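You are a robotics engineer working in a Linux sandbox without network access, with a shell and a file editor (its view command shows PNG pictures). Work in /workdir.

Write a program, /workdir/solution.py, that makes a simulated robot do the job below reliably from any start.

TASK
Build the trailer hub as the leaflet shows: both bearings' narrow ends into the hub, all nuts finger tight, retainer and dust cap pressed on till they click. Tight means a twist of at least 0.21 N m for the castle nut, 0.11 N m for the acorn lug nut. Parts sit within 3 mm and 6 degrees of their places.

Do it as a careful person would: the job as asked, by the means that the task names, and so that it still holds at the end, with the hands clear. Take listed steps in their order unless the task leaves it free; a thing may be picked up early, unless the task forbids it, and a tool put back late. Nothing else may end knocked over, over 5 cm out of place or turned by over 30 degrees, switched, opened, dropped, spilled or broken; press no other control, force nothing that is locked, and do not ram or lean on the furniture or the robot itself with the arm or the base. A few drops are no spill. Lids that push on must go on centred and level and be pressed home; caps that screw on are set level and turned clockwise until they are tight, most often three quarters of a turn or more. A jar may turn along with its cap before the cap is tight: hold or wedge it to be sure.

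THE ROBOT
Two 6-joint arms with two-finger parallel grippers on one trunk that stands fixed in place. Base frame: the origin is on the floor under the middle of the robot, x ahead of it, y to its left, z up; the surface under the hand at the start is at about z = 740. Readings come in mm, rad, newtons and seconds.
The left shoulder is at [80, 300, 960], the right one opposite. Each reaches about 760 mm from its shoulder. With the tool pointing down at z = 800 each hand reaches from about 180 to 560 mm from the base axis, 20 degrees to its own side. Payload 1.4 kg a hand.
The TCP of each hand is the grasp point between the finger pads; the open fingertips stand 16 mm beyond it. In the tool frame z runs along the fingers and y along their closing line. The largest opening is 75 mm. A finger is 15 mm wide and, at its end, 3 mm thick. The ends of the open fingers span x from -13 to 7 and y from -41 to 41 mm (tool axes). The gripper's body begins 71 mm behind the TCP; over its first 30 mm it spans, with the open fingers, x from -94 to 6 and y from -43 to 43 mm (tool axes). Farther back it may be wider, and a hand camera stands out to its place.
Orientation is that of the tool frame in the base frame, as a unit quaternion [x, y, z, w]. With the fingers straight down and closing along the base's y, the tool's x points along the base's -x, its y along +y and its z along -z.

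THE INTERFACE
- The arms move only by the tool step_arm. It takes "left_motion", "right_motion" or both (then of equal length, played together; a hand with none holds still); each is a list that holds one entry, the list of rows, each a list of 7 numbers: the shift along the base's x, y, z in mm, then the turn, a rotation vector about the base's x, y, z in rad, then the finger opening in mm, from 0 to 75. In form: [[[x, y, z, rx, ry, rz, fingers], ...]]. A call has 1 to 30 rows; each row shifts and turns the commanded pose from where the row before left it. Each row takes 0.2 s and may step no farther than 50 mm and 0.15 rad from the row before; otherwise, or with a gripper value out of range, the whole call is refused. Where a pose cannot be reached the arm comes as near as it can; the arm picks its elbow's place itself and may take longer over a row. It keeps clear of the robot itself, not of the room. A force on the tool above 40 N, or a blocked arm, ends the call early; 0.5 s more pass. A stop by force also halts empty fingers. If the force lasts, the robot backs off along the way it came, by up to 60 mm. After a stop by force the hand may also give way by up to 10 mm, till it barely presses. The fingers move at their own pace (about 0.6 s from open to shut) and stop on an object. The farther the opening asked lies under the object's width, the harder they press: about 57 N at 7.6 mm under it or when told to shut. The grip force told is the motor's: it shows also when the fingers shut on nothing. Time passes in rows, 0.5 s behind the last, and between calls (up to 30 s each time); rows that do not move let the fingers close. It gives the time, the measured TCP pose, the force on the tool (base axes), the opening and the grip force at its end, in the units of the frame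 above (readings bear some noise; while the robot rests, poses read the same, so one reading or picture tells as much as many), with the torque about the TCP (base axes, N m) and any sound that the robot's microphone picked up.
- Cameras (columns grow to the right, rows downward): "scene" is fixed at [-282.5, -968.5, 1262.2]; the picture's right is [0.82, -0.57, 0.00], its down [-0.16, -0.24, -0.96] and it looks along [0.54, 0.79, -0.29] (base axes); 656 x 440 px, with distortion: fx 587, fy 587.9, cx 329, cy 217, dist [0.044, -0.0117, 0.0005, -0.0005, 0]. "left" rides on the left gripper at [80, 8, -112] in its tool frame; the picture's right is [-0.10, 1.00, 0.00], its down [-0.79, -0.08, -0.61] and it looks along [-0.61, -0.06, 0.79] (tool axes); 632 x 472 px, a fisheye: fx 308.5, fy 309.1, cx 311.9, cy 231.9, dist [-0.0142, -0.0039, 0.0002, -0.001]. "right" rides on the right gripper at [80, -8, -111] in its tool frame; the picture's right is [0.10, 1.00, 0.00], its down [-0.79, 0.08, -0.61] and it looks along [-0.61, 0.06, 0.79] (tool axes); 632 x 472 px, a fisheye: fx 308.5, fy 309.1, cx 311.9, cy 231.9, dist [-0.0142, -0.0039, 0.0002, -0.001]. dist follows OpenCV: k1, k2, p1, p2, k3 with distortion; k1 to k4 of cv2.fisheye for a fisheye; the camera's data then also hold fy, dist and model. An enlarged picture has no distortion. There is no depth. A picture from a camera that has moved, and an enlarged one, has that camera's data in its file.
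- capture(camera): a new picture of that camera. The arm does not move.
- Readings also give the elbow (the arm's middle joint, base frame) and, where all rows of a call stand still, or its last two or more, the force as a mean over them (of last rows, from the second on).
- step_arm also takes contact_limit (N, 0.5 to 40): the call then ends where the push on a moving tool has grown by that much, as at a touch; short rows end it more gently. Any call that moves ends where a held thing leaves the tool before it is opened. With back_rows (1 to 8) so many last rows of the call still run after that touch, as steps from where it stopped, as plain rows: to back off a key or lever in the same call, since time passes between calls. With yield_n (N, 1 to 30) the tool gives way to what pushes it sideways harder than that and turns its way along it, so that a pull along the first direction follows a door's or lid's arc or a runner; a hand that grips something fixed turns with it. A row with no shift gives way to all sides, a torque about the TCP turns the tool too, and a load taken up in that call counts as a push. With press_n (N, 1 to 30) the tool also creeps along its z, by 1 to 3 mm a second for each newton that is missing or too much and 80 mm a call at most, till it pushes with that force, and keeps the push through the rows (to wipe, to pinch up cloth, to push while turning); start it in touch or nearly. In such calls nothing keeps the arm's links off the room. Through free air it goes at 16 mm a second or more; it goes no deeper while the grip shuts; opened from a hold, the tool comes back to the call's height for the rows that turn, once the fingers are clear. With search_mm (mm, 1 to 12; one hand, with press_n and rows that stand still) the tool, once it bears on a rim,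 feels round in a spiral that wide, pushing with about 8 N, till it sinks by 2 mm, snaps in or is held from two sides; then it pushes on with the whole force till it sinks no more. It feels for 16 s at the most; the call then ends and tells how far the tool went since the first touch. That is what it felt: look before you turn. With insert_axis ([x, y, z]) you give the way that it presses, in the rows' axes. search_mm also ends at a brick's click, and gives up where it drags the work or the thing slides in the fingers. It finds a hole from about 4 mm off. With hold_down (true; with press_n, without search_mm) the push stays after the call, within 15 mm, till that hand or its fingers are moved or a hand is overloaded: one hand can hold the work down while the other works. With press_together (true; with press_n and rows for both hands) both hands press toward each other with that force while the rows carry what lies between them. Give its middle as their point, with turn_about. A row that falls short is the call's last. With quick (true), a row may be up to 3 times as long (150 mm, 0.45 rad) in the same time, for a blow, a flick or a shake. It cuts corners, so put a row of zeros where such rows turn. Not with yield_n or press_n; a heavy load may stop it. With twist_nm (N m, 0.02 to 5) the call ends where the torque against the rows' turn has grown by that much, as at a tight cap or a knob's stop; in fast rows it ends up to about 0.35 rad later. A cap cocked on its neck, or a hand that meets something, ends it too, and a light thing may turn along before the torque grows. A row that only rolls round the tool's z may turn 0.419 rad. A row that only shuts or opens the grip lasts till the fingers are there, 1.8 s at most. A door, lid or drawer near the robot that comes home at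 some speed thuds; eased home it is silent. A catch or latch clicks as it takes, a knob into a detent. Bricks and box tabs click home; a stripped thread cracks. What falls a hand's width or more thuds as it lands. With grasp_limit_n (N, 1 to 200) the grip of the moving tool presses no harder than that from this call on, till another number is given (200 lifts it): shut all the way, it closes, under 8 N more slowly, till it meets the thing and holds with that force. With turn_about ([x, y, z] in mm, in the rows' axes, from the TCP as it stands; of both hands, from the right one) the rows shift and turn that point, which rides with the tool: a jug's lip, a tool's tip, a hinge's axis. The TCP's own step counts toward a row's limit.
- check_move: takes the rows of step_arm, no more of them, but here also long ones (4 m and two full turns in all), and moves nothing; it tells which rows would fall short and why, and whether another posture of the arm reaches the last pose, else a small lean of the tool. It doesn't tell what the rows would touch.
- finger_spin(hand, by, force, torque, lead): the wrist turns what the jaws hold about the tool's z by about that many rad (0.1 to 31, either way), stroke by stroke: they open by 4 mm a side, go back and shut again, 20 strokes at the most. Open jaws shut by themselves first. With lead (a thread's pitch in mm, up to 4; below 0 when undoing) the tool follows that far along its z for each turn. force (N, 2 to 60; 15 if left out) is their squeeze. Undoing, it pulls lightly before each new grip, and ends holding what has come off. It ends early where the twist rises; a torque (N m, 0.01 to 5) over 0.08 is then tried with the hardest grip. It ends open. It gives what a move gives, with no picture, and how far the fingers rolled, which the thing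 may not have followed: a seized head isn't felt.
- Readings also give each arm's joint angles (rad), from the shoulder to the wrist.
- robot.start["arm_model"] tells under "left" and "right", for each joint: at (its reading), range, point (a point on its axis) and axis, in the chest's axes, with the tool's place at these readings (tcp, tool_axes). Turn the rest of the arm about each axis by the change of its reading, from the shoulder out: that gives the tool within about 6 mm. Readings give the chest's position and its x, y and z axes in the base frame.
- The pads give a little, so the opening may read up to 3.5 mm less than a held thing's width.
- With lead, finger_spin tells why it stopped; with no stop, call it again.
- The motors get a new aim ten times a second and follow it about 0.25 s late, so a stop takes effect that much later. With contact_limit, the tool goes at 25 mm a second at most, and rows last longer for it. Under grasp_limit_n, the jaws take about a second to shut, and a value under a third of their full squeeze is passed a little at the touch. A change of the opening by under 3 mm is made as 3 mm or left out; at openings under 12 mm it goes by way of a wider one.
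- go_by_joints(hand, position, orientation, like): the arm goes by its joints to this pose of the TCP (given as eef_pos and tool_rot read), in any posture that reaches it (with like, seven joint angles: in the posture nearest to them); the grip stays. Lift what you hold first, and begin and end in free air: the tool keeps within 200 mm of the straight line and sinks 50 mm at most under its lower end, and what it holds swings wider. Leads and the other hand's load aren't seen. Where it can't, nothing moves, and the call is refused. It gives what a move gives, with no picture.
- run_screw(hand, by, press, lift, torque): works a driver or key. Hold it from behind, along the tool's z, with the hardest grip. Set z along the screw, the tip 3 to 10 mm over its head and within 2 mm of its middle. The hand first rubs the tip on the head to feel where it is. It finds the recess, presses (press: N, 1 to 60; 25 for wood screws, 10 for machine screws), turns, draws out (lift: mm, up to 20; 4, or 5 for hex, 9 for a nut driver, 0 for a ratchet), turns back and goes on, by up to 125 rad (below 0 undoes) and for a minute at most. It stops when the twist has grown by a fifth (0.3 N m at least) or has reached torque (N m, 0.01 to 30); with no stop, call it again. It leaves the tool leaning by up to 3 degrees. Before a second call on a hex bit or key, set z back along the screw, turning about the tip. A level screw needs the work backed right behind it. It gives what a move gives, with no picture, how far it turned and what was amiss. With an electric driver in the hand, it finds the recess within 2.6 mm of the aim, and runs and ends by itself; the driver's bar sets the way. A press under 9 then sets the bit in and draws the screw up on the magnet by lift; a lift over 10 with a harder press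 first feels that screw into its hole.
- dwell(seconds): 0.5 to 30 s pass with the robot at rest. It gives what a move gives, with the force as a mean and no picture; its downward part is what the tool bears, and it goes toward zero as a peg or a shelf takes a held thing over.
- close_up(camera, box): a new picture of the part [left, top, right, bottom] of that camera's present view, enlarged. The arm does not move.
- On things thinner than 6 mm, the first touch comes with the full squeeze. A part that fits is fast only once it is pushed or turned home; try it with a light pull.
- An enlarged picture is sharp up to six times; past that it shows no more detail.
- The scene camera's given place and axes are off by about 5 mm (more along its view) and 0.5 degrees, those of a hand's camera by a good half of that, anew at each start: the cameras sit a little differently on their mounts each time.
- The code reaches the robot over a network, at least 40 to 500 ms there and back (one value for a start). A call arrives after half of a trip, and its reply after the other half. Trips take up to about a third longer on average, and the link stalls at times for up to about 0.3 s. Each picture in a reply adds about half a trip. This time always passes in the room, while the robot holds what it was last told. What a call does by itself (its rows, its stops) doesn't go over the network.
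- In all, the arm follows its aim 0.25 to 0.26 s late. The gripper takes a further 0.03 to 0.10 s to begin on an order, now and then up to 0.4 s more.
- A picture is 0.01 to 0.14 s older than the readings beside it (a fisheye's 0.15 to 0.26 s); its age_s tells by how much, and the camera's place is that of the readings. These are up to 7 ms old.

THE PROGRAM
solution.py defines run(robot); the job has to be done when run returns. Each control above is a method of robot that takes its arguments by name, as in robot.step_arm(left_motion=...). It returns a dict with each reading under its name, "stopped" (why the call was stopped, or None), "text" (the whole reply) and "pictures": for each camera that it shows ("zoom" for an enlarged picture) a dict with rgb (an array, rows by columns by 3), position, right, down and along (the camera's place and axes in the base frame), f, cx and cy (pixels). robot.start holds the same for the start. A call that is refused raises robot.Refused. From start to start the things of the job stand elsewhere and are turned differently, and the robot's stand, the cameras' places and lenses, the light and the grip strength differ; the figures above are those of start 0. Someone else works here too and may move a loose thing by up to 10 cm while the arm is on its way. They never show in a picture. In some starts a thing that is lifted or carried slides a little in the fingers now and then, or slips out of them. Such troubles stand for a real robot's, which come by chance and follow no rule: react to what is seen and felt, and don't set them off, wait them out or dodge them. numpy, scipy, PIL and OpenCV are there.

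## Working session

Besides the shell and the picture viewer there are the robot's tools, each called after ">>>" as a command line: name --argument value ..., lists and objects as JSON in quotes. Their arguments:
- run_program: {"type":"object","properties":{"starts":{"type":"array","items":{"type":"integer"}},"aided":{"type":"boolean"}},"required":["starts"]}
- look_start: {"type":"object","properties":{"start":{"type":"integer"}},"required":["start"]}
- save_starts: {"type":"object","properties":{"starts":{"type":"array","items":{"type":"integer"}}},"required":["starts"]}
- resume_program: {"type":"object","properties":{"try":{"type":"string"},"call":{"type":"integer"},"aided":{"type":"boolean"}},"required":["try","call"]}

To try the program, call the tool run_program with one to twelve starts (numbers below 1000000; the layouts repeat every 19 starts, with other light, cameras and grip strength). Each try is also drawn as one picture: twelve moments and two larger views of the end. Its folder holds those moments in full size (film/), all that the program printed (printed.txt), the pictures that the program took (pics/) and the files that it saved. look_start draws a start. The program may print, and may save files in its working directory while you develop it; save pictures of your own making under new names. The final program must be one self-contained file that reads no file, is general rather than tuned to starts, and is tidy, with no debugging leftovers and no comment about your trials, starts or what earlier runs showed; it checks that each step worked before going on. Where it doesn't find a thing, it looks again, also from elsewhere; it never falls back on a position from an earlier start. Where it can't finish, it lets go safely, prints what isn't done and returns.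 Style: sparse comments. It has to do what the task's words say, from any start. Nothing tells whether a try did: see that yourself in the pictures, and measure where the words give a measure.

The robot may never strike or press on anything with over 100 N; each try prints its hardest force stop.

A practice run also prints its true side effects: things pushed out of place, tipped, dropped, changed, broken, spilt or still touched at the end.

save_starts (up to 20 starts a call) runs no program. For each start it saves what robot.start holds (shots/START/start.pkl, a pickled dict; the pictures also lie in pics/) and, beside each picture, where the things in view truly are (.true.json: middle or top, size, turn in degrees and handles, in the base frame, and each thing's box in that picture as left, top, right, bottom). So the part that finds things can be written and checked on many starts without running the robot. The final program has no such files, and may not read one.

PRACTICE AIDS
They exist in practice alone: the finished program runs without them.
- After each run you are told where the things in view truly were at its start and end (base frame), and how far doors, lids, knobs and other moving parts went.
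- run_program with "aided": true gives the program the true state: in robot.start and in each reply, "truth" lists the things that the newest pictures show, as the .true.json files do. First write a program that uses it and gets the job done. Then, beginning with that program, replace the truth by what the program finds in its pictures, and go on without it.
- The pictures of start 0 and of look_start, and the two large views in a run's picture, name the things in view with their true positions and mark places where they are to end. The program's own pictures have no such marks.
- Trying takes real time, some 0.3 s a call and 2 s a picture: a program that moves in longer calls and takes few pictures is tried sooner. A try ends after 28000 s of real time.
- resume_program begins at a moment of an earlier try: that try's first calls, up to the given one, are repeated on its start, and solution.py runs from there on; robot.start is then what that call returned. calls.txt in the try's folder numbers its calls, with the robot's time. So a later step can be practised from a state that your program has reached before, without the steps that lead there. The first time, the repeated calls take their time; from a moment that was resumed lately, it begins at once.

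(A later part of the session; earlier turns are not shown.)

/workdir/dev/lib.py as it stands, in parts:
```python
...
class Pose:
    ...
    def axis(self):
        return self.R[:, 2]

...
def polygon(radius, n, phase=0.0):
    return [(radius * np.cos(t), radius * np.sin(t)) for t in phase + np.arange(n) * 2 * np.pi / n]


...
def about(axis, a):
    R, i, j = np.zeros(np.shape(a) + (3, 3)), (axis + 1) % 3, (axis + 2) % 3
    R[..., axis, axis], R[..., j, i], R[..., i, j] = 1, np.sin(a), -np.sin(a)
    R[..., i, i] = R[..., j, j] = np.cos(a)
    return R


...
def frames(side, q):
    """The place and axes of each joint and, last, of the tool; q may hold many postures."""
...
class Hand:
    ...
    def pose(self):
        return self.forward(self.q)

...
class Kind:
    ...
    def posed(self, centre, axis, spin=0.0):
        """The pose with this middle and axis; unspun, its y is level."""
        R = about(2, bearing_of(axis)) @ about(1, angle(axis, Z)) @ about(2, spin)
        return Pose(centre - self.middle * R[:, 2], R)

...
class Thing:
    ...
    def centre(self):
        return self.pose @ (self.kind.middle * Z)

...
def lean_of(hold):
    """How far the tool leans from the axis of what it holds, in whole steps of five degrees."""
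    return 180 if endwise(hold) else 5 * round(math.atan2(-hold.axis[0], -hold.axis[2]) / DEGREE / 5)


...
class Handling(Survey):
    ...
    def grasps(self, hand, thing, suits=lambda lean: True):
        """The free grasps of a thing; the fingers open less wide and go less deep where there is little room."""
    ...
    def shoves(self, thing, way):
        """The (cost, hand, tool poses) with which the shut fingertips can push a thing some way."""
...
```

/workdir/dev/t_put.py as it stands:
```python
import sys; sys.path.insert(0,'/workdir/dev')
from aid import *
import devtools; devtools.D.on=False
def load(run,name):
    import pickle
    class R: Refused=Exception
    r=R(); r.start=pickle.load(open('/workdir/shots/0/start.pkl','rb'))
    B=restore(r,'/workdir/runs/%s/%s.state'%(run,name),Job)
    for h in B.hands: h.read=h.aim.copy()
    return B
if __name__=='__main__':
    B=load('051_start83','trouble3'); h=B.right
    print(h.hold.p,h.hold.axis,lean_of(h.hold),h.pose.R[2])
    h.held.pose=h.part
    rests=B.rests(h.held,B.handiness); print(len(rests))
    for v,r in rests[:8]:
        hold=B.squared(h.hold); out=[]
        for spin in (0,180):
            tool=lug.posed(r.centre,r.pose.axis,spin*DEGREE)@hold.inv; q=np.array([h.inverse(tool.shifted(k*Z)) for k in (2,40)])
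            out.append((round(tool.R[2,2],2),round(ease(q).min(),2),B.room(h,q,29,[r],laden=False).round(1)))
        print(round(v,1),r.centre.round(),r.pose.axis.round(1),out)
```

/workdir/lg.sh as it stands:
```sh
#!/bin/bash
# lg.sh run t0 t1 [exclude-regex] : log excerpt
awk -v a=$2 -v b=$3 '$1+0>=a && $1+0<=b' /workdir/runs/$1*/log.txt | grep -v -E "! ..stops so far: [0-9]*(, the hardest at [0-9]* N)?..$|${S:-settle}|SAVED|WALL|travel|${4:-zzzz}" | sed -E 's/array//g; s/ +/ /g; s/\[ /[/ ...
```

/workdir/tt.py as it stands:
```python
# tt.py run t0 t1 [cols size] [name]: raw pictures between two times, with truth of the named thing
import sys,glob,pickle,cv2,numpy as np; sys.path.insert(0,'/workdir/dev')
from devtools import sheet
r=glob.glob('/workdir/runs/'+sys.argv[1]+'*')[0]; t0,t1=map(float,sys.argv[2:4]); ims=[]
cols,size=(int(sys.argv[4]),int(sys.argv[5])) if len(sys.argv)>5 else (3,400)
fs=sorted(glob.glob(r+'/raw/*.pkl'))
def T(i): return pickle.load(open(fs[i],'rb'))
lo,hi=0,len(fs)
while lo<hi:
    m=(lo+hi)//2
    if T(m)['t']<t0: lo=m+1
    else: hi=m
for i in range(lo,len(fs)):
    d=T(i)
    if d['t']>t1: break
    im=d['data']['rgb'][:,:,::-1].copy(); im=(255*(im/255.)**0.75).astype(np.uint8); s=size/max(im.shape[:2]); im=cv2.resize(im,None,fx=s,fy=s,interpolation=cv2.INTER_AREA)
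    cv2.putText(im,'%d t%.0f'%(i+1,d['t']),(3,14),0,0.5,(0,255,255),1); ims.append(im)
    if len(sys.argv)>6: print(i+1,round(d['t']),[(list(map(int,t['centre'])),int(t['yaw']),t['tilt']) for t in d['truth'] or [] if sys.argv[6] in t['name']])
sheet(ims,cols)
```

View /tmp/m.png

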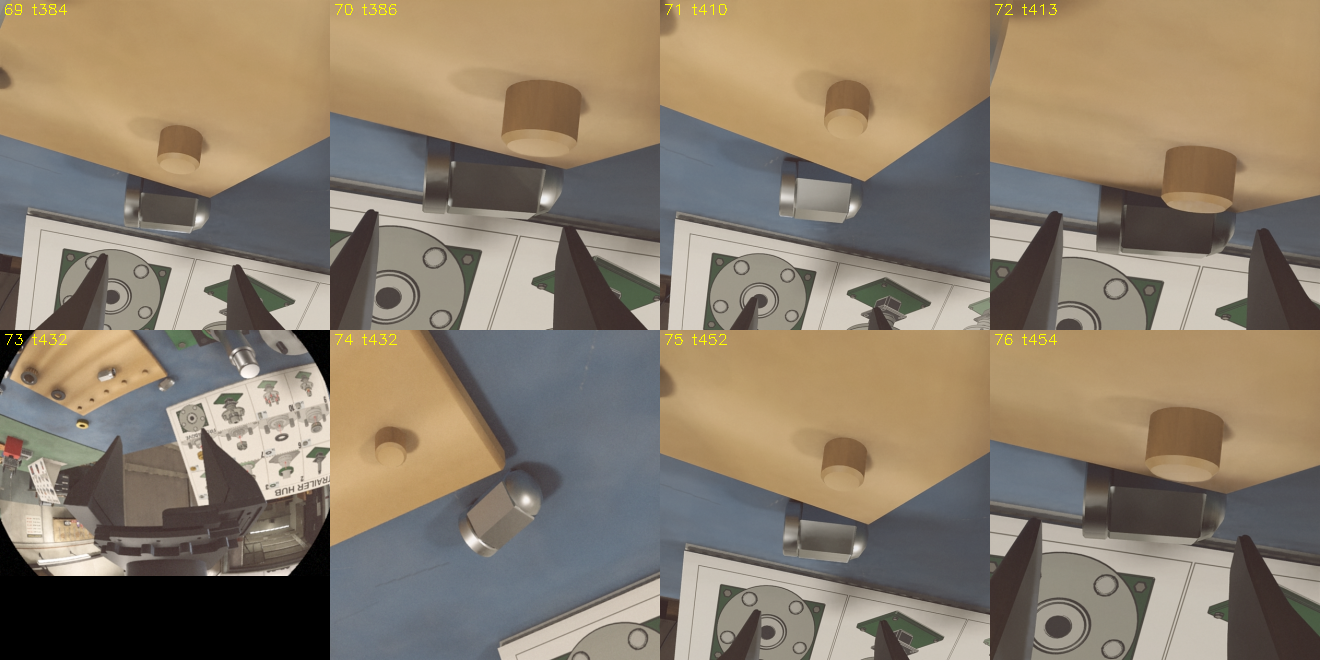

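```bash
cd /workdir; cat dev/mv2.py; python3 dev/mv2.py 051_start85 445 461 | cut -c1-200
```

```text
import sys,glob,pickle; sys.path.insert(0,'/workdir/dev')
from lib import *
r=glob.glob('/workdir/runs/'+sys.argv[1]+'*')[0]; t0,t1=map(float,sys.argv[2:4]); f=open(r+'/moves.pkl','rb')
while True:
    try: m=pickle.load(f)
    except EOFError: break
    if t0<=m['t']<=t1:
        s=m['side']; print('%.1f'%m['t'],'n',len(m['aims']),'at',forward(s,m['read']).p.round(1),'aim',(forward(s,m['aims'][-1]).p-forward(s,m['read']).p).round(1),'dq',((m['aims'][-1]-m['read'])*1e3).round(),'fr',(friction(s,m['read'])*1e3).round(),'F',m['force'].round(1))
451.6 n 34 at [661.4  27.6 814. ] aim [ 1.5  0.1 -5.9] dq [  2.  15.  -2. -18.  13.   5.] fr [ 5. 33. 18. 18.  9.  9.] F [-4.8 -3.2  0.2]
453.7 n 3 at [668.4  25.5 788.4] aim [-2.6 -1.3 -5.8] dq [ -3.   6.  -1.  12. -11.  13.] fr [ 5. 33. 18. 17.  9.  9.] F [-4.  -2.4  1. ]
456.2 n 5 at [684.6  36.9 825.4] aim [-23.9  -9.9 -65.3] dq [ 8. 53. 57. 23. 10. -2.] fr [ 5. 32. 18. 19.  8.  9.] F [ 0.4  1.5 11.3]
457.4 n 2 at [687.2  37.3 840.5] aim [-33.7 -13.8 -91.6] dq [  2.  62.  62. 106. -19.  15.] fr [ 5. 32. 18. 19.  8.  9.] F [ 2.8  0.4 12.3]
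458.6 n 2 at [686.1  38.4 841.8] aim [ -43.2  -19.6 -111.4] dq [  0.  72.  84. 127. -25.  18.] fr [ 5. 32. 18. 19.  8.  9.] F [ 3.8  1.3 12.4]
```

```bash
cd /workdir/dev; cat > t_c.py <<'E'
from t_put import *
B=load('051_start85','trouble3'); h=B.right
f=open('/workdir/runs/051_start85/moves.pkl','rb')
print(np.degrees(h.offsets).round(1),h.shift)
while True:
    try: m=pickle.load(f)
    except EOFError: break
    if 385<m['t']<400 or 450<=m['t']<=464:
        h.read=m['read']; P=h.pose; fr=frames(h.side,h.q)
        print(round(m['t'],1),'tcp',P.p.round(),'cam',(P@h.mount.p).round(),'j5',(fr[4][0]+h.shift).round(),'j4',(fr[3][0]+h.shift).round(),'ax',P.R[2].round(2),m['force'].round(),m['torque'].round(1))
print([(t.kind.name,t.centre.round()) for t in B.things]); print(B.board.pose.p)
E
python3 t_c.py
```

```text
[ 0.1 -0.2 -0.   4.7  1.2 -3.4] [18.83  3.87 -2.09]
386.3 tcp [683.  17. 778.] cam [558. -37. 784.] j5 [587. -15. 917.] j4 [537. -43. 964.] ax [-0.78 -0.02 -0.63] [-4. -2. -0.] [ 0. -0. -0.]
388.6 tcp [677.  19. 764.] cam [550. -30. 773.] j5 [583.  -7. 906.] j4 [535. -34. 955.] ax [-0.76 -0.04 -0.65] [-4. -3.  1.] [ 0.  -0.   0.1]
389.8 tcp [676.  19. 764.] cam [550. -31. 774.] j5 [584.  -8. 907.] j4 [536. -35. 956.] ax [-0.75 -0.03 -0.66] [-3. -1.  0.] [ 0.  -0.1  0. ]
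391.0 tcp [678.  21. 765.] cam [552. -30. 774.] j5 [584.  -7. 906.] j4 [536. -35. 955.] ax [-0.76 -0.03 -0.65] [-2. -2.  0.] [-0.  0.  0.]
392.2 tcp [678.  21. 769.] cam [552. -30. 778.] j5 [585.  -7. 911.] j4 [537. -35. 960.] ax [-0.76 -0.03 -0.65] [-5. -3. -0.] [ 0.  -0.1 -0.1]
393.8 tcp [678.  19. 761.] cam [552. -32. 772.] j5 [586.  -8. 904.] j4 [539. -35. 953.] ax [-0.75 -0.03 -0.66] [-7. -4.  3.] [ 0. -0.  0.]
395.3 tcp [677.  23. 769.] cam [550. -26. 778.] j5 [583.  -2. 911.] j4 [535. -30. 960.] ax [-0.76 -0.04 -0.65] [ 4.  2. -1.] [-0.  0.  0.]
396.5 tcp [677.  22. 766.] cam [550. -26. 776.] j5 [583.  -2. 908.] j4 [535. -30. 957.] ax [-0.76 -0.04 -0.65] [0. 0. 2.] [-0.  0.  0.]
397.7 tcp [676.  19. 764.] cam [549. -28. 774.] j5 [583.  -4. 906.] j4 [535. -31. 956.] ax [-0.75 -0.04 -0.66] [ 2.  0. -0.] [ 0.  0. -0.]
398.9 tcp [675.  20. 763.] cam [548. -28. 774.] j5 [582.  -4. 906.] j4 [535. -32. 955.] ax [-0.75 -0.04 -0.66] [-4. -3.  0.] [ 0. -0. -0.]
399.9 tcp [678.  21. 771.] cam [551. -27. 780.] j5 [583.  -4. 912.] j4 [535. -32. 961.] ax [-0.76 -0.04 -0.65] [-4. -2.  1.] [ 0. -0. -0.]
451.6 tcp [670.  19. 802.] cam [544. -31. 809.] j5 [574.  -8. 942.] j4 [525. -36. 990.] ax [-0.77 -0.04 -0.64] [-5. -3.  0.] [-0.  0.  0.]
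453.7 tcp [677.  17. 776.] cam [550. -32. 785.] j5 [583. -10. 918.] j4 [534. -38. 966.] ax [-0.76 -0.03 -0.65] [-4. -2.  1.] [-0. -0. -0.]
456.2 tcp [699.  32. 808.] cam [581. -14. 758.] j5 [557. -13. 894.] j4 [495. -49. 914.] ax [-0.96 -0.01 -0.26] [ 0.  2. 11.] [-0.7  2.  -0. ]
457.4 tcp [702.  33. 823.] cam [587. -12. 766.] j5 [556. -14. 901.] j4 [494. -51. 917.] ax [-0.98  0.   -0.21] [ 3.  0. 12.] [-0.7  1.9 -0.1]
458.6 tcp [701.  34. 824.] cam [586. -12. 766.] j5 [556. -15. 901.] j4 [493. -52. 917.] ax [-0.98  0.   -0.21] [ 4.  1. 12.] [-0.6  1.6  0. ]
463.5 tcp [700.  31. 853.] cam [585. -15. 796.] j5 [555. -19. 931.] j4 [492. -55. 948.] ax [-0.98  0.01 -0.21] [ 2.  2. -1.] [ 0. -0. -0.]
[('hub', array([571., 272., 778.])), ('castle nut', array([ 391., -289.,  748.])), ('lug nut', array([346., -87., 751.])), ('lug nut', array([ 391., -208.,  751.])), ('lug nut', array([ 397., -132.,  751.])), ('retainer', array([ 676., -277.,  747.])), ('outer bearing', array([ 456., -169.,  757.])), ('lug nut', array([575., -56., 761.])), ('washer', array([ 541., -182.,  759.])), ('dust cap', array([374., 275., 758.])), ('lug nut', array([676.,  18., 751.]))]
[534.   -98.37 740.  ]
```

```bash
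cd /workdir; grep -E "TROUBLE|restage" runs/051_start89/log.txt | grep -v import | cut -c1-150; python3 tt.py 051_start89 1560 1760 5 260
```

```text
 335.4 restage lug nut [480.74 156.19 760.36] [(4.1, 'left')] rests [0.   0.07 0.13 0.2  0.27 0.33]
 490.1 restage washer [ 436.84 -241.28  759.45] [(2.5, 'left'), (0.3, 'right')] rests [0.27 0.41 0.42 0.51 0.51 0.61]
 739.3 restage retainer [ 586.66 -336.53  747.3 ] [(0.8, 'right')] rests [0.26 0.31 0.4  0.51 0.61 0.69]
1405.1 TROUBLE lug nut 0 Missing('cannot find the lug nut') ['fit', 'fetch', 'take', 'see']
1448.8 TROUBLE lug nut 1 Missing('cannot find the lug nut') ['fit', 'fetch', 'take', 'see']
1494.1 TROUBLE lug nut 2 Missing('cannot find the lug nut') ['fit', 'fetch', 'take', 'see']
1539.9 TROUBLE lug nut 3 Missing('cannot find the lug nut') ['fit', 'fetch', 'take', 'see']
1581.7 TROUBLE lug nut 4 Missing('cannot find the lug nut') ['fit', 'fetch', 'take', 'see']
1622.5 TROUBLE lug nut 5 Missing('cannot find the lug nut') ['fit', 'fetch', 'take', 'see']
1667.2 TROUBLE lug nut 6 Missing('cannot find the lug nut') ['fit', 'fetch', 'take', 'see']
1686.3 restage lug nut [286.79  -9.02 751.03] [(7.3, 'left'), (7.5, 'right')] rests [1.32 1.59 1.91 2.12 2.13 2.21]
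1961.3 TROUBLE lug nut 0 Missing('cannot find the lug nut') ['fit', 'fetch', 'take', 'see']
2007.9 TROUBLE lug nut 1 Missing('cannot find the lug nut') ['fit', 'fetch', 'take', 'see']
```

```bash
cd /workdir; ./lg.sh 051_start89 1385 1500 | cut -c1-110; python3 tt.py 051_start89 1395 1500 4 330 "lug" | head -3 | cut -c1-300
```

```text
1387.7 see lug nut (([2.1, 0.2, 0.2]), 1.6) 0.6
1387.7 regrip [2.1 -0.6 -1.2] -0.6 look short 35.0
1391.4 tighten 0.1 0.1 w 18.2 torque 0.2 [1.9 -2.1 2.8]
1391.4 truth lug nut [413.0, 57.0, 866.0] y-111 t0; lug nut [456.0, 157.0, 866.0] y89 t0;
1392.9 tighten 0.2 0.1 w 18.6 torque 0.7 [0.4 -3.5 3.3]
1392.9 truth lug nut [413.0, 57.0, 866.0] y-111 t0; lug nut [456.0, 157.0, 866.0] y89 t0;
1396.2 hub [0.7 2.1 1.4 ] tilt 0.6 spun -0.2 0.7
1396.2 inspect lug nut height 110.4 seat 109.6 [1.6 -0.4 109.1] tilt 1.2 0.5
1396.2 STEP 10 lug nut
1403.0 see lug nut (([-4.9, -5.8, 5.0]), 89.3) 0.4
1405.1 see lug nut None 0.0
1405.1 TROUBLE lug nut 0 Missing('cannot find the lug nut') ['fit', 'fetch', 'take', 'see']
1424.3 fix board [-0.0 -0.5 0.9] 0.6
1424.3 found lug nut [576.5 -109.9 750.3] tilt 91.6 70.6
1448.8 see lug nut None 0.0
1448.8 TROUBLE lug nut 1 Missing('cannot find the lug nut') ['fit', 'fetch', 'take', 'see']
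1468.1 fix board [-0.2 -0.7 0.9] 0.6
1468.1 found lug nut [576.8 -109.5 750.3] tilt 91.6 69.1
1494.1 see lug nut None 0.0
1494.1 TROUBLE lug nut 2 Missing('cannot find the lug nut') ['fit', 'fetch', 'take', 'see']
185 1396 [([413, 57, 866], -111, 0), ([456, 157, 866], 89, 0), ([284, -8, 750], 124, 93), ([567, -44, 750], 93, 93), ([575, -109, 750], -152, 92)]
186 1403 [([413, 57, 866], -111, 0), ([456, 157, 866], 89, 0), ([284, -8, 750], 124, 93), ([567, -44, 750], 93, 93), ([575, -109, 750], -152, 92)]
187 1405 [([413, 57, 866], -111, 0), ([456, 157, 866], 89, 0), ([284, -8, 750], 124, 93), ([567, -44, 750], 93, 93), ([575, -109, 750], -152, 92)]
```

View /tmp/m.png

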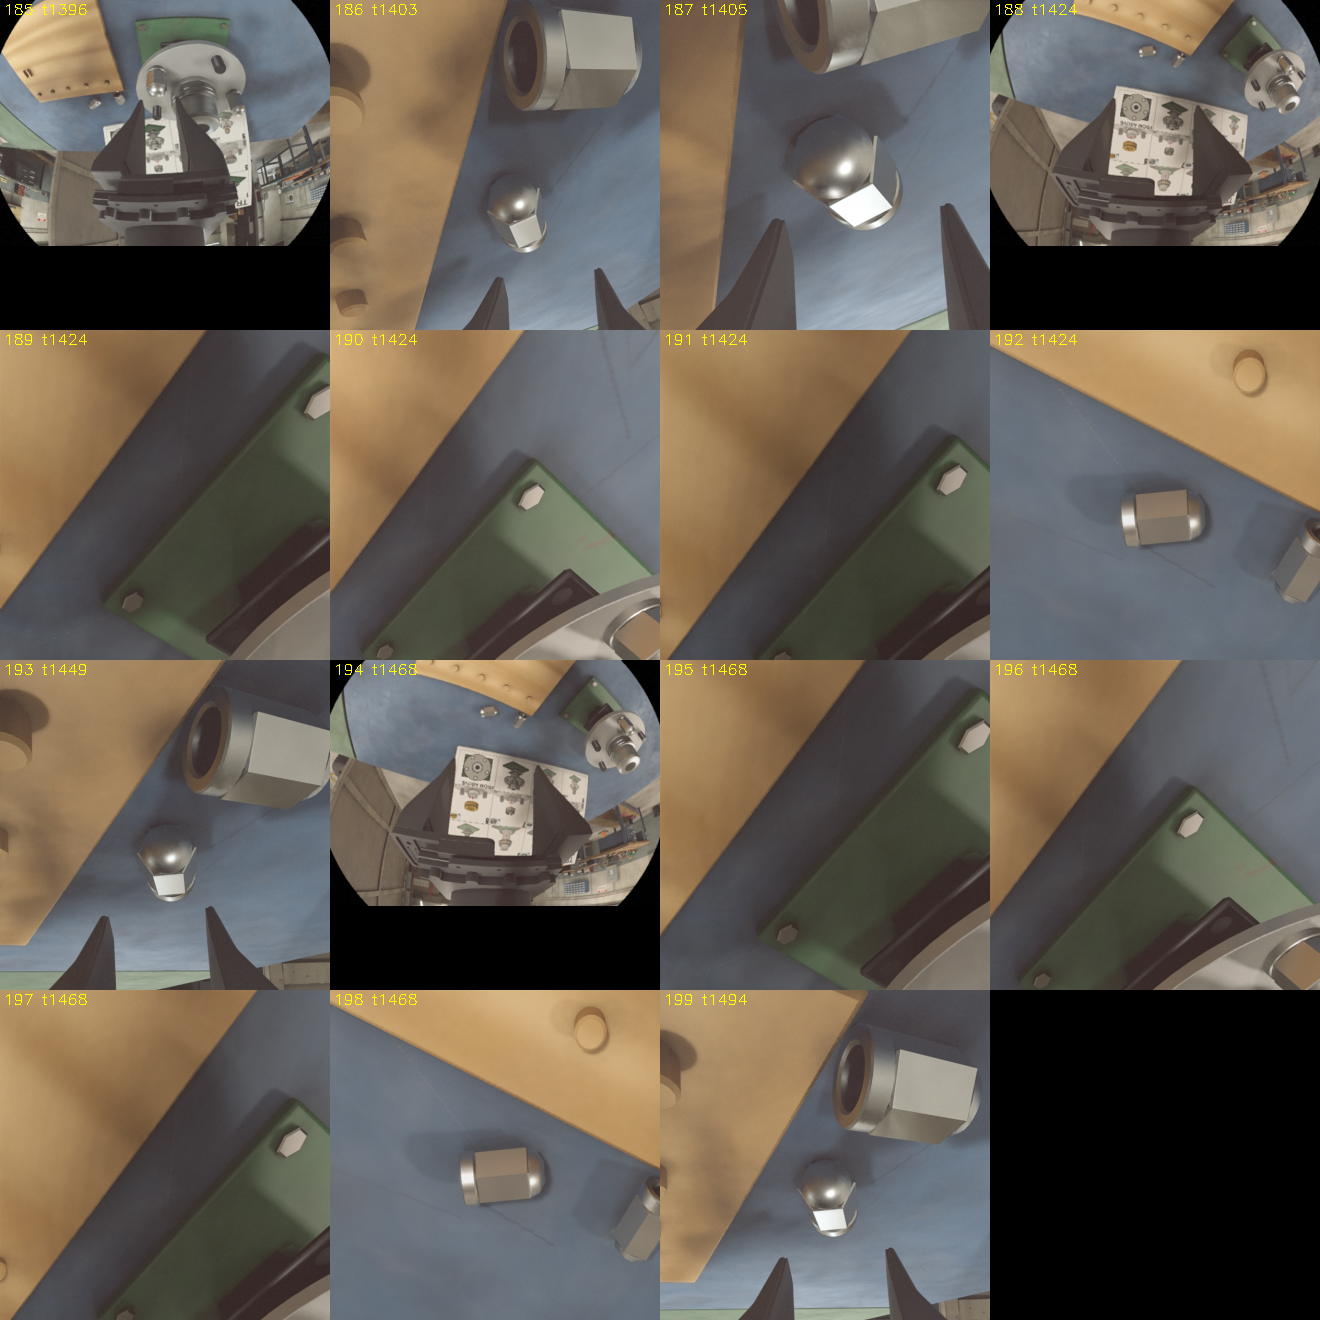

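```bash
cd /workdir; grep -E "TROUBLE|restage|nudge|found lug|STEP 2| put " runs/051_start88/log.txt | grep -v import | cut -c1-150 | head -24
```

```text
 160.3 found lug nut [592.24 -65.83 760.76] tilt 93.05 86.17
 160.3 found lug nut [552.1   53.56 755.56] tilt 68.31 92.50
 160.3 found lug nut [ 440.8  -113.16  760.73] tilt 92.96 112.37
 183.6 found lug nut [502.73 137.42 760.73] tilt 92.96 78.93
 200.2 found lug nut [564.16 195.5  750.75] tilt 87.00 47.83
 321.4 STEP 2 hub
 321.4 restage lug nut [502.73 137.42 760.73] [(6.0, 'left'), (8.3, 'right')] rests [0.   0.07 0.13 0.2  0.27 0.33]
 357.4   put lug nut [377.93 107.22 750.41] [-0.73  0.68 -0.03]
 492.8 restage washer [ 522.91 -177.37  759.45] [(0.7, 'right')] rests [0.23 0.26 0.28 0.35 0.38 0.38]
 529.6   put washer [312.02 -96.98 741.92] [0.02 0.01 1.  ]
1439.2 restage lug nut [552.1   53.56 755.56] [(9.1, 'left'), (4.3, 'right')] rests [0.24 0.34 0.37 0.47 0.49 0.63]
1481.6   put lug nut [334.98  83.68 757.45] [0.01 0.01 1.  ]
1676.9 TROUBLE lug nut 0 Blocked('cannot get at the lug nut') ['fit', 'fetch', 'shift']
1688.5 TROUBLE lug nut 1 Blocked('cannot get at the lug nut') ['fit', 'fetch', 'shift']
1688.5 TROUBLE lug nut 2 Blocked('cannot get at the lug nut') ['fit', 'fetch', 'shift']
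1688.5 TROUBLE lug nut 3 Blocked('cannot get at the lug nut') ['fit', 'fetch', 'shift']
1688.5 TROUBLE lug nut 4 Blocked('cannot get at the lug nut') ['fit', 'fetch', 'shift']
1688.5 TROUBLE lug nut 5 Blocked('cannot get at the lug nut') ['fit', 'fetch', 'shift']
1688.5 TROUBLE lug nut 6 Blocked('cannot get at the lug nut') ['fit', 'fetch', 'shift']
1688.5 TROUBLE lug nut 7 Blocked('cannot get at the lug nut') ['fit', 'fetch', 'shift']
1688.5 TROUBLE lug nut 8 Blocked('cannot get at the lug nut') ['fit', 'fetch', 'shift']
```

```bash
cd /workdir; python3 tt.py 051_start88 198 201 4 330 "lug" | head -2 | cut -c1-300; cd dev; cat > t_c.py <<'E'
from t_put import *
B=load('051_start88','step1'); h=B.left
print([(t.kind.name,t.centre.round(),t.pose.axis.round(1)) for t in B.things]); print(B.stand.pose.p, np.array(B.unknown)[0].round(1))
t=min(B.things,key=lambda t:np.linalg.norm(t.centre-[564,195,750]))
print([len(B.grasps(h,t)) for h in B.hands])
for way in np.c_[polygon(60,12),np.zeros(12)]: print(way.round(),len(list(B.shoves(t,way))),end='; ')
E
python3 t_c.py
```

```text
49 200 [([595, -62, 760], -146, 93), ([444, -112, 760], 173, 93), ([552, 56, 756], 8, 68), ([503, 138, 760], -119, 93), ([558, 202, 759], -65, 90)]
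50 200 [([595, -62, 760], -146, 93), ([444, -112, 760], 173, 93), ([552, 56, 756], 8, 68), ([503, 138, 760], -119, 93), ([558, 202, 759], -65, 90)]
[('hub', array([520., 453., 778.]), array([-0.,  0.,  1.])), ('retainer', array([347., 164., 747.]), array([-0.,  0.,  1.])), ('outer bearing', array([ 440., -177.,  757.]), array([-0., -0.,  1.])), ('lug nut', array([592., -66., 761.]), array([-0.5,  0.8, -0.1])), ('lug nut', array([552.,  54., 756.]), array([ 0.1, -0.9,  0.4])), ('lug nut', array([ 441., -113.,  761.]), array([ 0.1,  1. , -0.1])), ('washer', array([ 523., -177.,  759.]), array([-0., -0.,  1.])), ('dust cap', array([343., 254., 758.]), array([ 0., -0.,  1.])), ('lug nut', array([503., 137., 761.]), array([-0.9,  0.5, -0.1])), ('castle nut', array([514., 336., 748.]), array([-0.,  0.,  1.])), ('lug nut', array([564., 196., 751.]), array([-0.9, -0.4,  0.1]))]
[500.36 199.17 740.  ] [775.5  90.5   1.   -0.1 100.  235.    0.  740.  780. ]
[0, 0]
[60.  0.  0.] 0; [52. 30.  0.] 0; [30. 52.  0.] 0; [ 0. 60.  0.] 0; [-30.  52.   0.] 0; [-52.  30.   0.] 0; [-60.   0.   0.] 0; [-52. -30.   0.] 0; [-30. -52.   0.] 0; [ -0. -60.   0.] 0; [ 30. -52.   0.] 0; [ 52. -30.   0.] 0; 
```

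View /tmp/m.png

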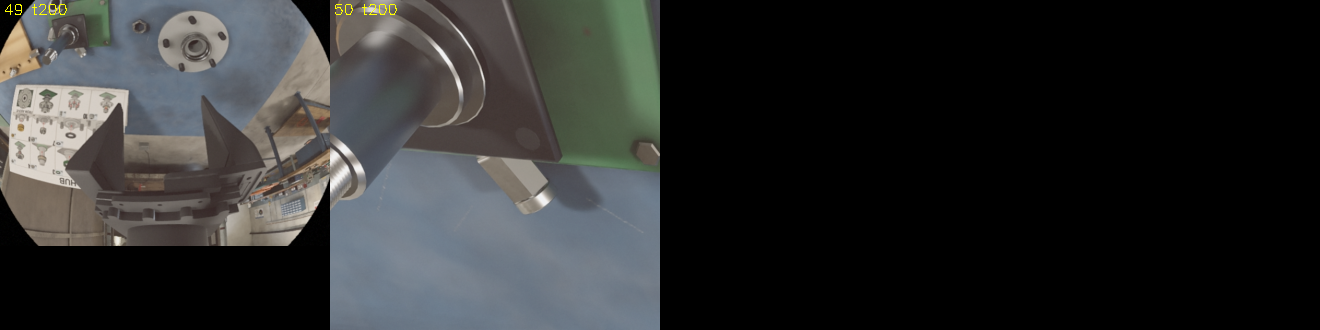

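```bash
cd /workdir/dev; cat dry.py | head -60; python3 dry.py 0 12 | cut -c1-600
```

```text
import sys,os,time,pickle,types,traceback; sys.path.insert(0,'/workdir/dev')
import lib,devtools,aid,fake
from lib import *
os.makedirs('/tmp/dry',exist_ok=True); os.chdir('/tmp/dry')
TRUTH=pickle.load(open('/workdir/dev/truth.pkl','rb')); hub.weight=0
def send(h,aims,**o):
    B=h.B; qs=[]
    for a in aims:
        f=friction(h.side,h.read); h.read=np.clip(h.read,a+SAG-f,a+SAG+f); qs.append(h.q)
    h.aim=np.array(aims[-1]); B.t+=.2*len(aims)+.7; h.reply=dict(h.reply)
    h.reply[h.name+'_gripper_width']=max(h.opening,B.nut.kind.width-.6) if B.nut else h.opening if h.opening not in (0,34) else (h.held or B.aimed).kind.width
    skip=[t for t in B.things if np.linalg.norm(t.pose@(t.kind.pinch*Z)-h.pose@PINCH)<(14 if t.kind is not hub else 30)]
    if len(qs)>2 and h.opening>0:
        r=B.room(h,np.array(qs),h.width,skip,laden=False).min()
        if r<-3.6: B.bumps.append((round(float(r)),B.step,[f.name for f in traceback.extract_stack()][-5:-2]))
Hand.send=send; Hand.anchor=lambda h:None; Hand.call=lambda h,*a,**k:None
Hand.look=lambda h,*s: (setattr(h.B,'pics',h.B.pics+1),types.SimpleNamespace(pose=h.eye))[1]
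Hand.push=lambda h,f,p: setattr(h,'clicked',True)
class Dry(Job):
    nut=aimed=None; step=None
    def survey(s,first=()):
        if not s.nudged: raise Trouble('survey asked')
        t,s.nudged=s.nudged,None; t.pose=t.pose.shifted(first[0]-t.centre); s.things.append(t); s.notes.append('NUDGE')
    def nudge(s,t): s.nudged=t; super().nudge(t)
    nudged=None
    def calibrate(s,h): pass
    def see(s,hand,thing,reach,picture=None,others=()): s.pics+=1; s.aimed=thing; return thing.pose
    def feel(s,*a): pass
    def grasped(s,h,k): return True
    def sight(s,hand,step,picture): return s.base(step)
    def inspect(s,step,highest,least=0): return Pose(s.base(step)@(step.seat*Z),s.started.pose.R)
    def touch_down(s,hand,point,most,step=4):
        if hand.held: hand.line(hand.pose.shifted(-8*Z))
    def restage(s,t,w): super().restage(t,w); s.notes.append('re:'+t.kind.name[:3])
    def bring_on(s,step): s.notes.append('%s%+d'%(step.kind.name[:3].upper(),lean_of(s.left.hold))); super().bring_on(step)
    def stroke(s,hand,step,arc):
        super().stroke(hand,step,arc); s.turned+=arc; return s.turned>4
    def tighten(s,hand,step): super().tighten(hand,step); return True
    def screw(s,step,nut):
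        s.nut,s.turned=nut,0; w=s.wrench(step); s.notes.append('w%d/%d'%(w.gape-step.kind.width+.1,w.span/DEGREE+.1)); super().screw(step,nut); s.nut=None
    def fit(s,step): s.step=step.kind.name; s.turned=0; super().fit(step)
    def recover(s,step,t):
        s.notes.append('!!'+str(t))
        if s.setbacks>2: raise SystemError
        super().recover(step,t)
def make(n,seed=0):
    B=Dry(fake.Fake(n)); B.random=np.random.default_rng(seed); B.t=B.pics=0; B.notes=[]; B.bumps=[]; devtools.D.clock=lambda:B.t
    for h in B.hands: h.B=B
    B.stand=Thing(stand,Pose([*aid.STANDS[n],TABLE])); B.mat=GRID[...,0]>235; B.unknown=[solid([860,200,0],0,1000,(100,240))]; rnd=np.random.default_rng(seed)
    for t in TRUTH[n]:
        k=aid.kind_of(t); c=np.array(t['centre'],float)
        if 'board' in t['name']: B.board=Thing(board,Pose([*c[:2],TABLE],about(2,t['yaw']*DEGREE)))
        elif 'leaflet' in t['name']:
            R=about(2,((t['yaw']+45)%90-45)*DEGREE); x,y,_=R.T@c; x-=min(t['size'][:2])/2+5
            B.unknown=[solid(R@[x+100+14*j,y,TABLE],0,40*j+40,(100-14*j,240),bearing_of(R[:,0])) for j in range(7)]
        elif k:
            tilt=t['tilt'] if k is not outer else 180-t['tilt']
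            B.things.append(Thing(k,k.posed(c,about(2,(t['yaw']+(90 if k is lug else 0))*DEGREE+np.pi*seed)@about(1,tilt*DEGREE)@Z,np.pi/6 if k is lug else rnd.uniform(0,6))))
    for t in B.things:
        if .1<angle(t.pose.axis,Z)<1 and t.kind is not lug:
12 13 OK t818 p125 cpu34 GRE-15 INN+15 re:lug re:lug HUB+25 OUT+35 re:was WAS+15 CAS+15 w15/190 RET+15 DUS+15 LUG-45 w15/150 LUG-45 w15/190 re:lug LUG+45 w15/150 re:lug LUG+15 w10/190 re:lug LUG+45 w10/190 BUMPS [(-4, 'lug nut', ['fit', 'screw', 'screw'])]
```

```bash
cd /workdir/dev; cat > t_c.py <<'E'
from t_put import *
B=load('051_start88','step1'); h=B.left
t=min(B.things,key=lambda t:np.linalg.norm(t.centre-[564,195,750])); print(t.pose.axis)
for c in ([558,202,760],[556,202,760],[560,202,760],[558,205,760],[558,199,760]):
  for a in (18,25,32):
    t.pose=lug.posed(np.array(c,float),about(2,(a+180)*DEGREE)@[1,0,0],np.pi/6)
    G=[B.grasps(h,t) for h in B.hands]
    print(c,a,[len(g) for g in G],[(lean_of(g.tool.inv@t.pose),round(g.cost,1),g.gape) for g in sorted(G[0]+G[1],key=lambda g:g.cost)[:3]])
for way in np.c_[polygon(60,12),np.zeros(12)]: print(way.round(),len(list(B.shoves(t,way))),end='; ')
E
python3 t_c.py
```

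```text
[-0.92 -0.4   0.05]
[558, 202, 760] 18 [3, 0] [(-65, np.float64(8.7), 36), (-85, np.float64(8.9), 36), (-90, np.float64(9.0), 36)]
[558, 202, 760] 25 [2, 0] [(-90, np.float64(9.9), 30), (-65, np.float64(11.8), 36)]
[558, 202, 760] 32 [1, 0] [(-75, np.float64(10.2), 28)]
[556, 202, 760] 18 [3, 0] [(-90, np.float64(9.3), 36), (-65, np.float64(9.9), 30), (-85, np.float64(11.5), 28)]
[556, 202, 760] 25 [1, 0] [(-65, np.float64(12.2), 28)]
[556, 202, 760] 32 [0, 0] []
[560, 202, 760] 18 [3, 0] [(-65, np.float64(8.3), 36), (-85, np.float64(8.4), 36), (-90, np.float64(9.1), 36)]
[560, 202, 760] 25 [2, 0] [(-90, np.float64(8.8), 36), (-85, np.float64(10.0), 30)]
[560, 202, 760] 32 [1, 0] [(-75, np.float64(8.4), 30)]
[558, 205, 760] 18 [3, 0] [(-65, np.float64(8.8), 36), (-85, np.float64(8.9), 36), (-90, np.float64(9.0), 36)]
[558, 205, 760] 25 [2, 0] [(-90, np.float64(9.3), 36), (-65, np.float64(9.7), 36)]
[558, 205, 760] 32 [1, 0] [(-75, np.float64(10.2), 28)]
[558, 199, 760] 18 [4, 0] [(-65, np.float64(8.7), 36), (-85, np.float64(8.9), 36), (-90, np.float64(9.0), 36)]
[558, 199, 760] 25 [2, 0] [(-75, np.float64(9.8), 28), (-90, np.float64(9.9), 30)]
[558, 199, 760] 32 [1, 0] [(-75, np.float64(10.2), 28)]
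[60.  0.  0.] 0; [52. 30.  0.] 0; [30. 52.  0.] 0; [ 0. 60.  0.] 2; [-30.  52.   0.] 0; [-52.  30.   0.] 0; [-60.   0.   0.] 0; [-52. -30.   0.] 0; [-30. -52.   0.] 0; [ -0. -60.   0.] 2; [ 30. -52.   0.] 0; [ 52. -30.   0.] 0; 
```

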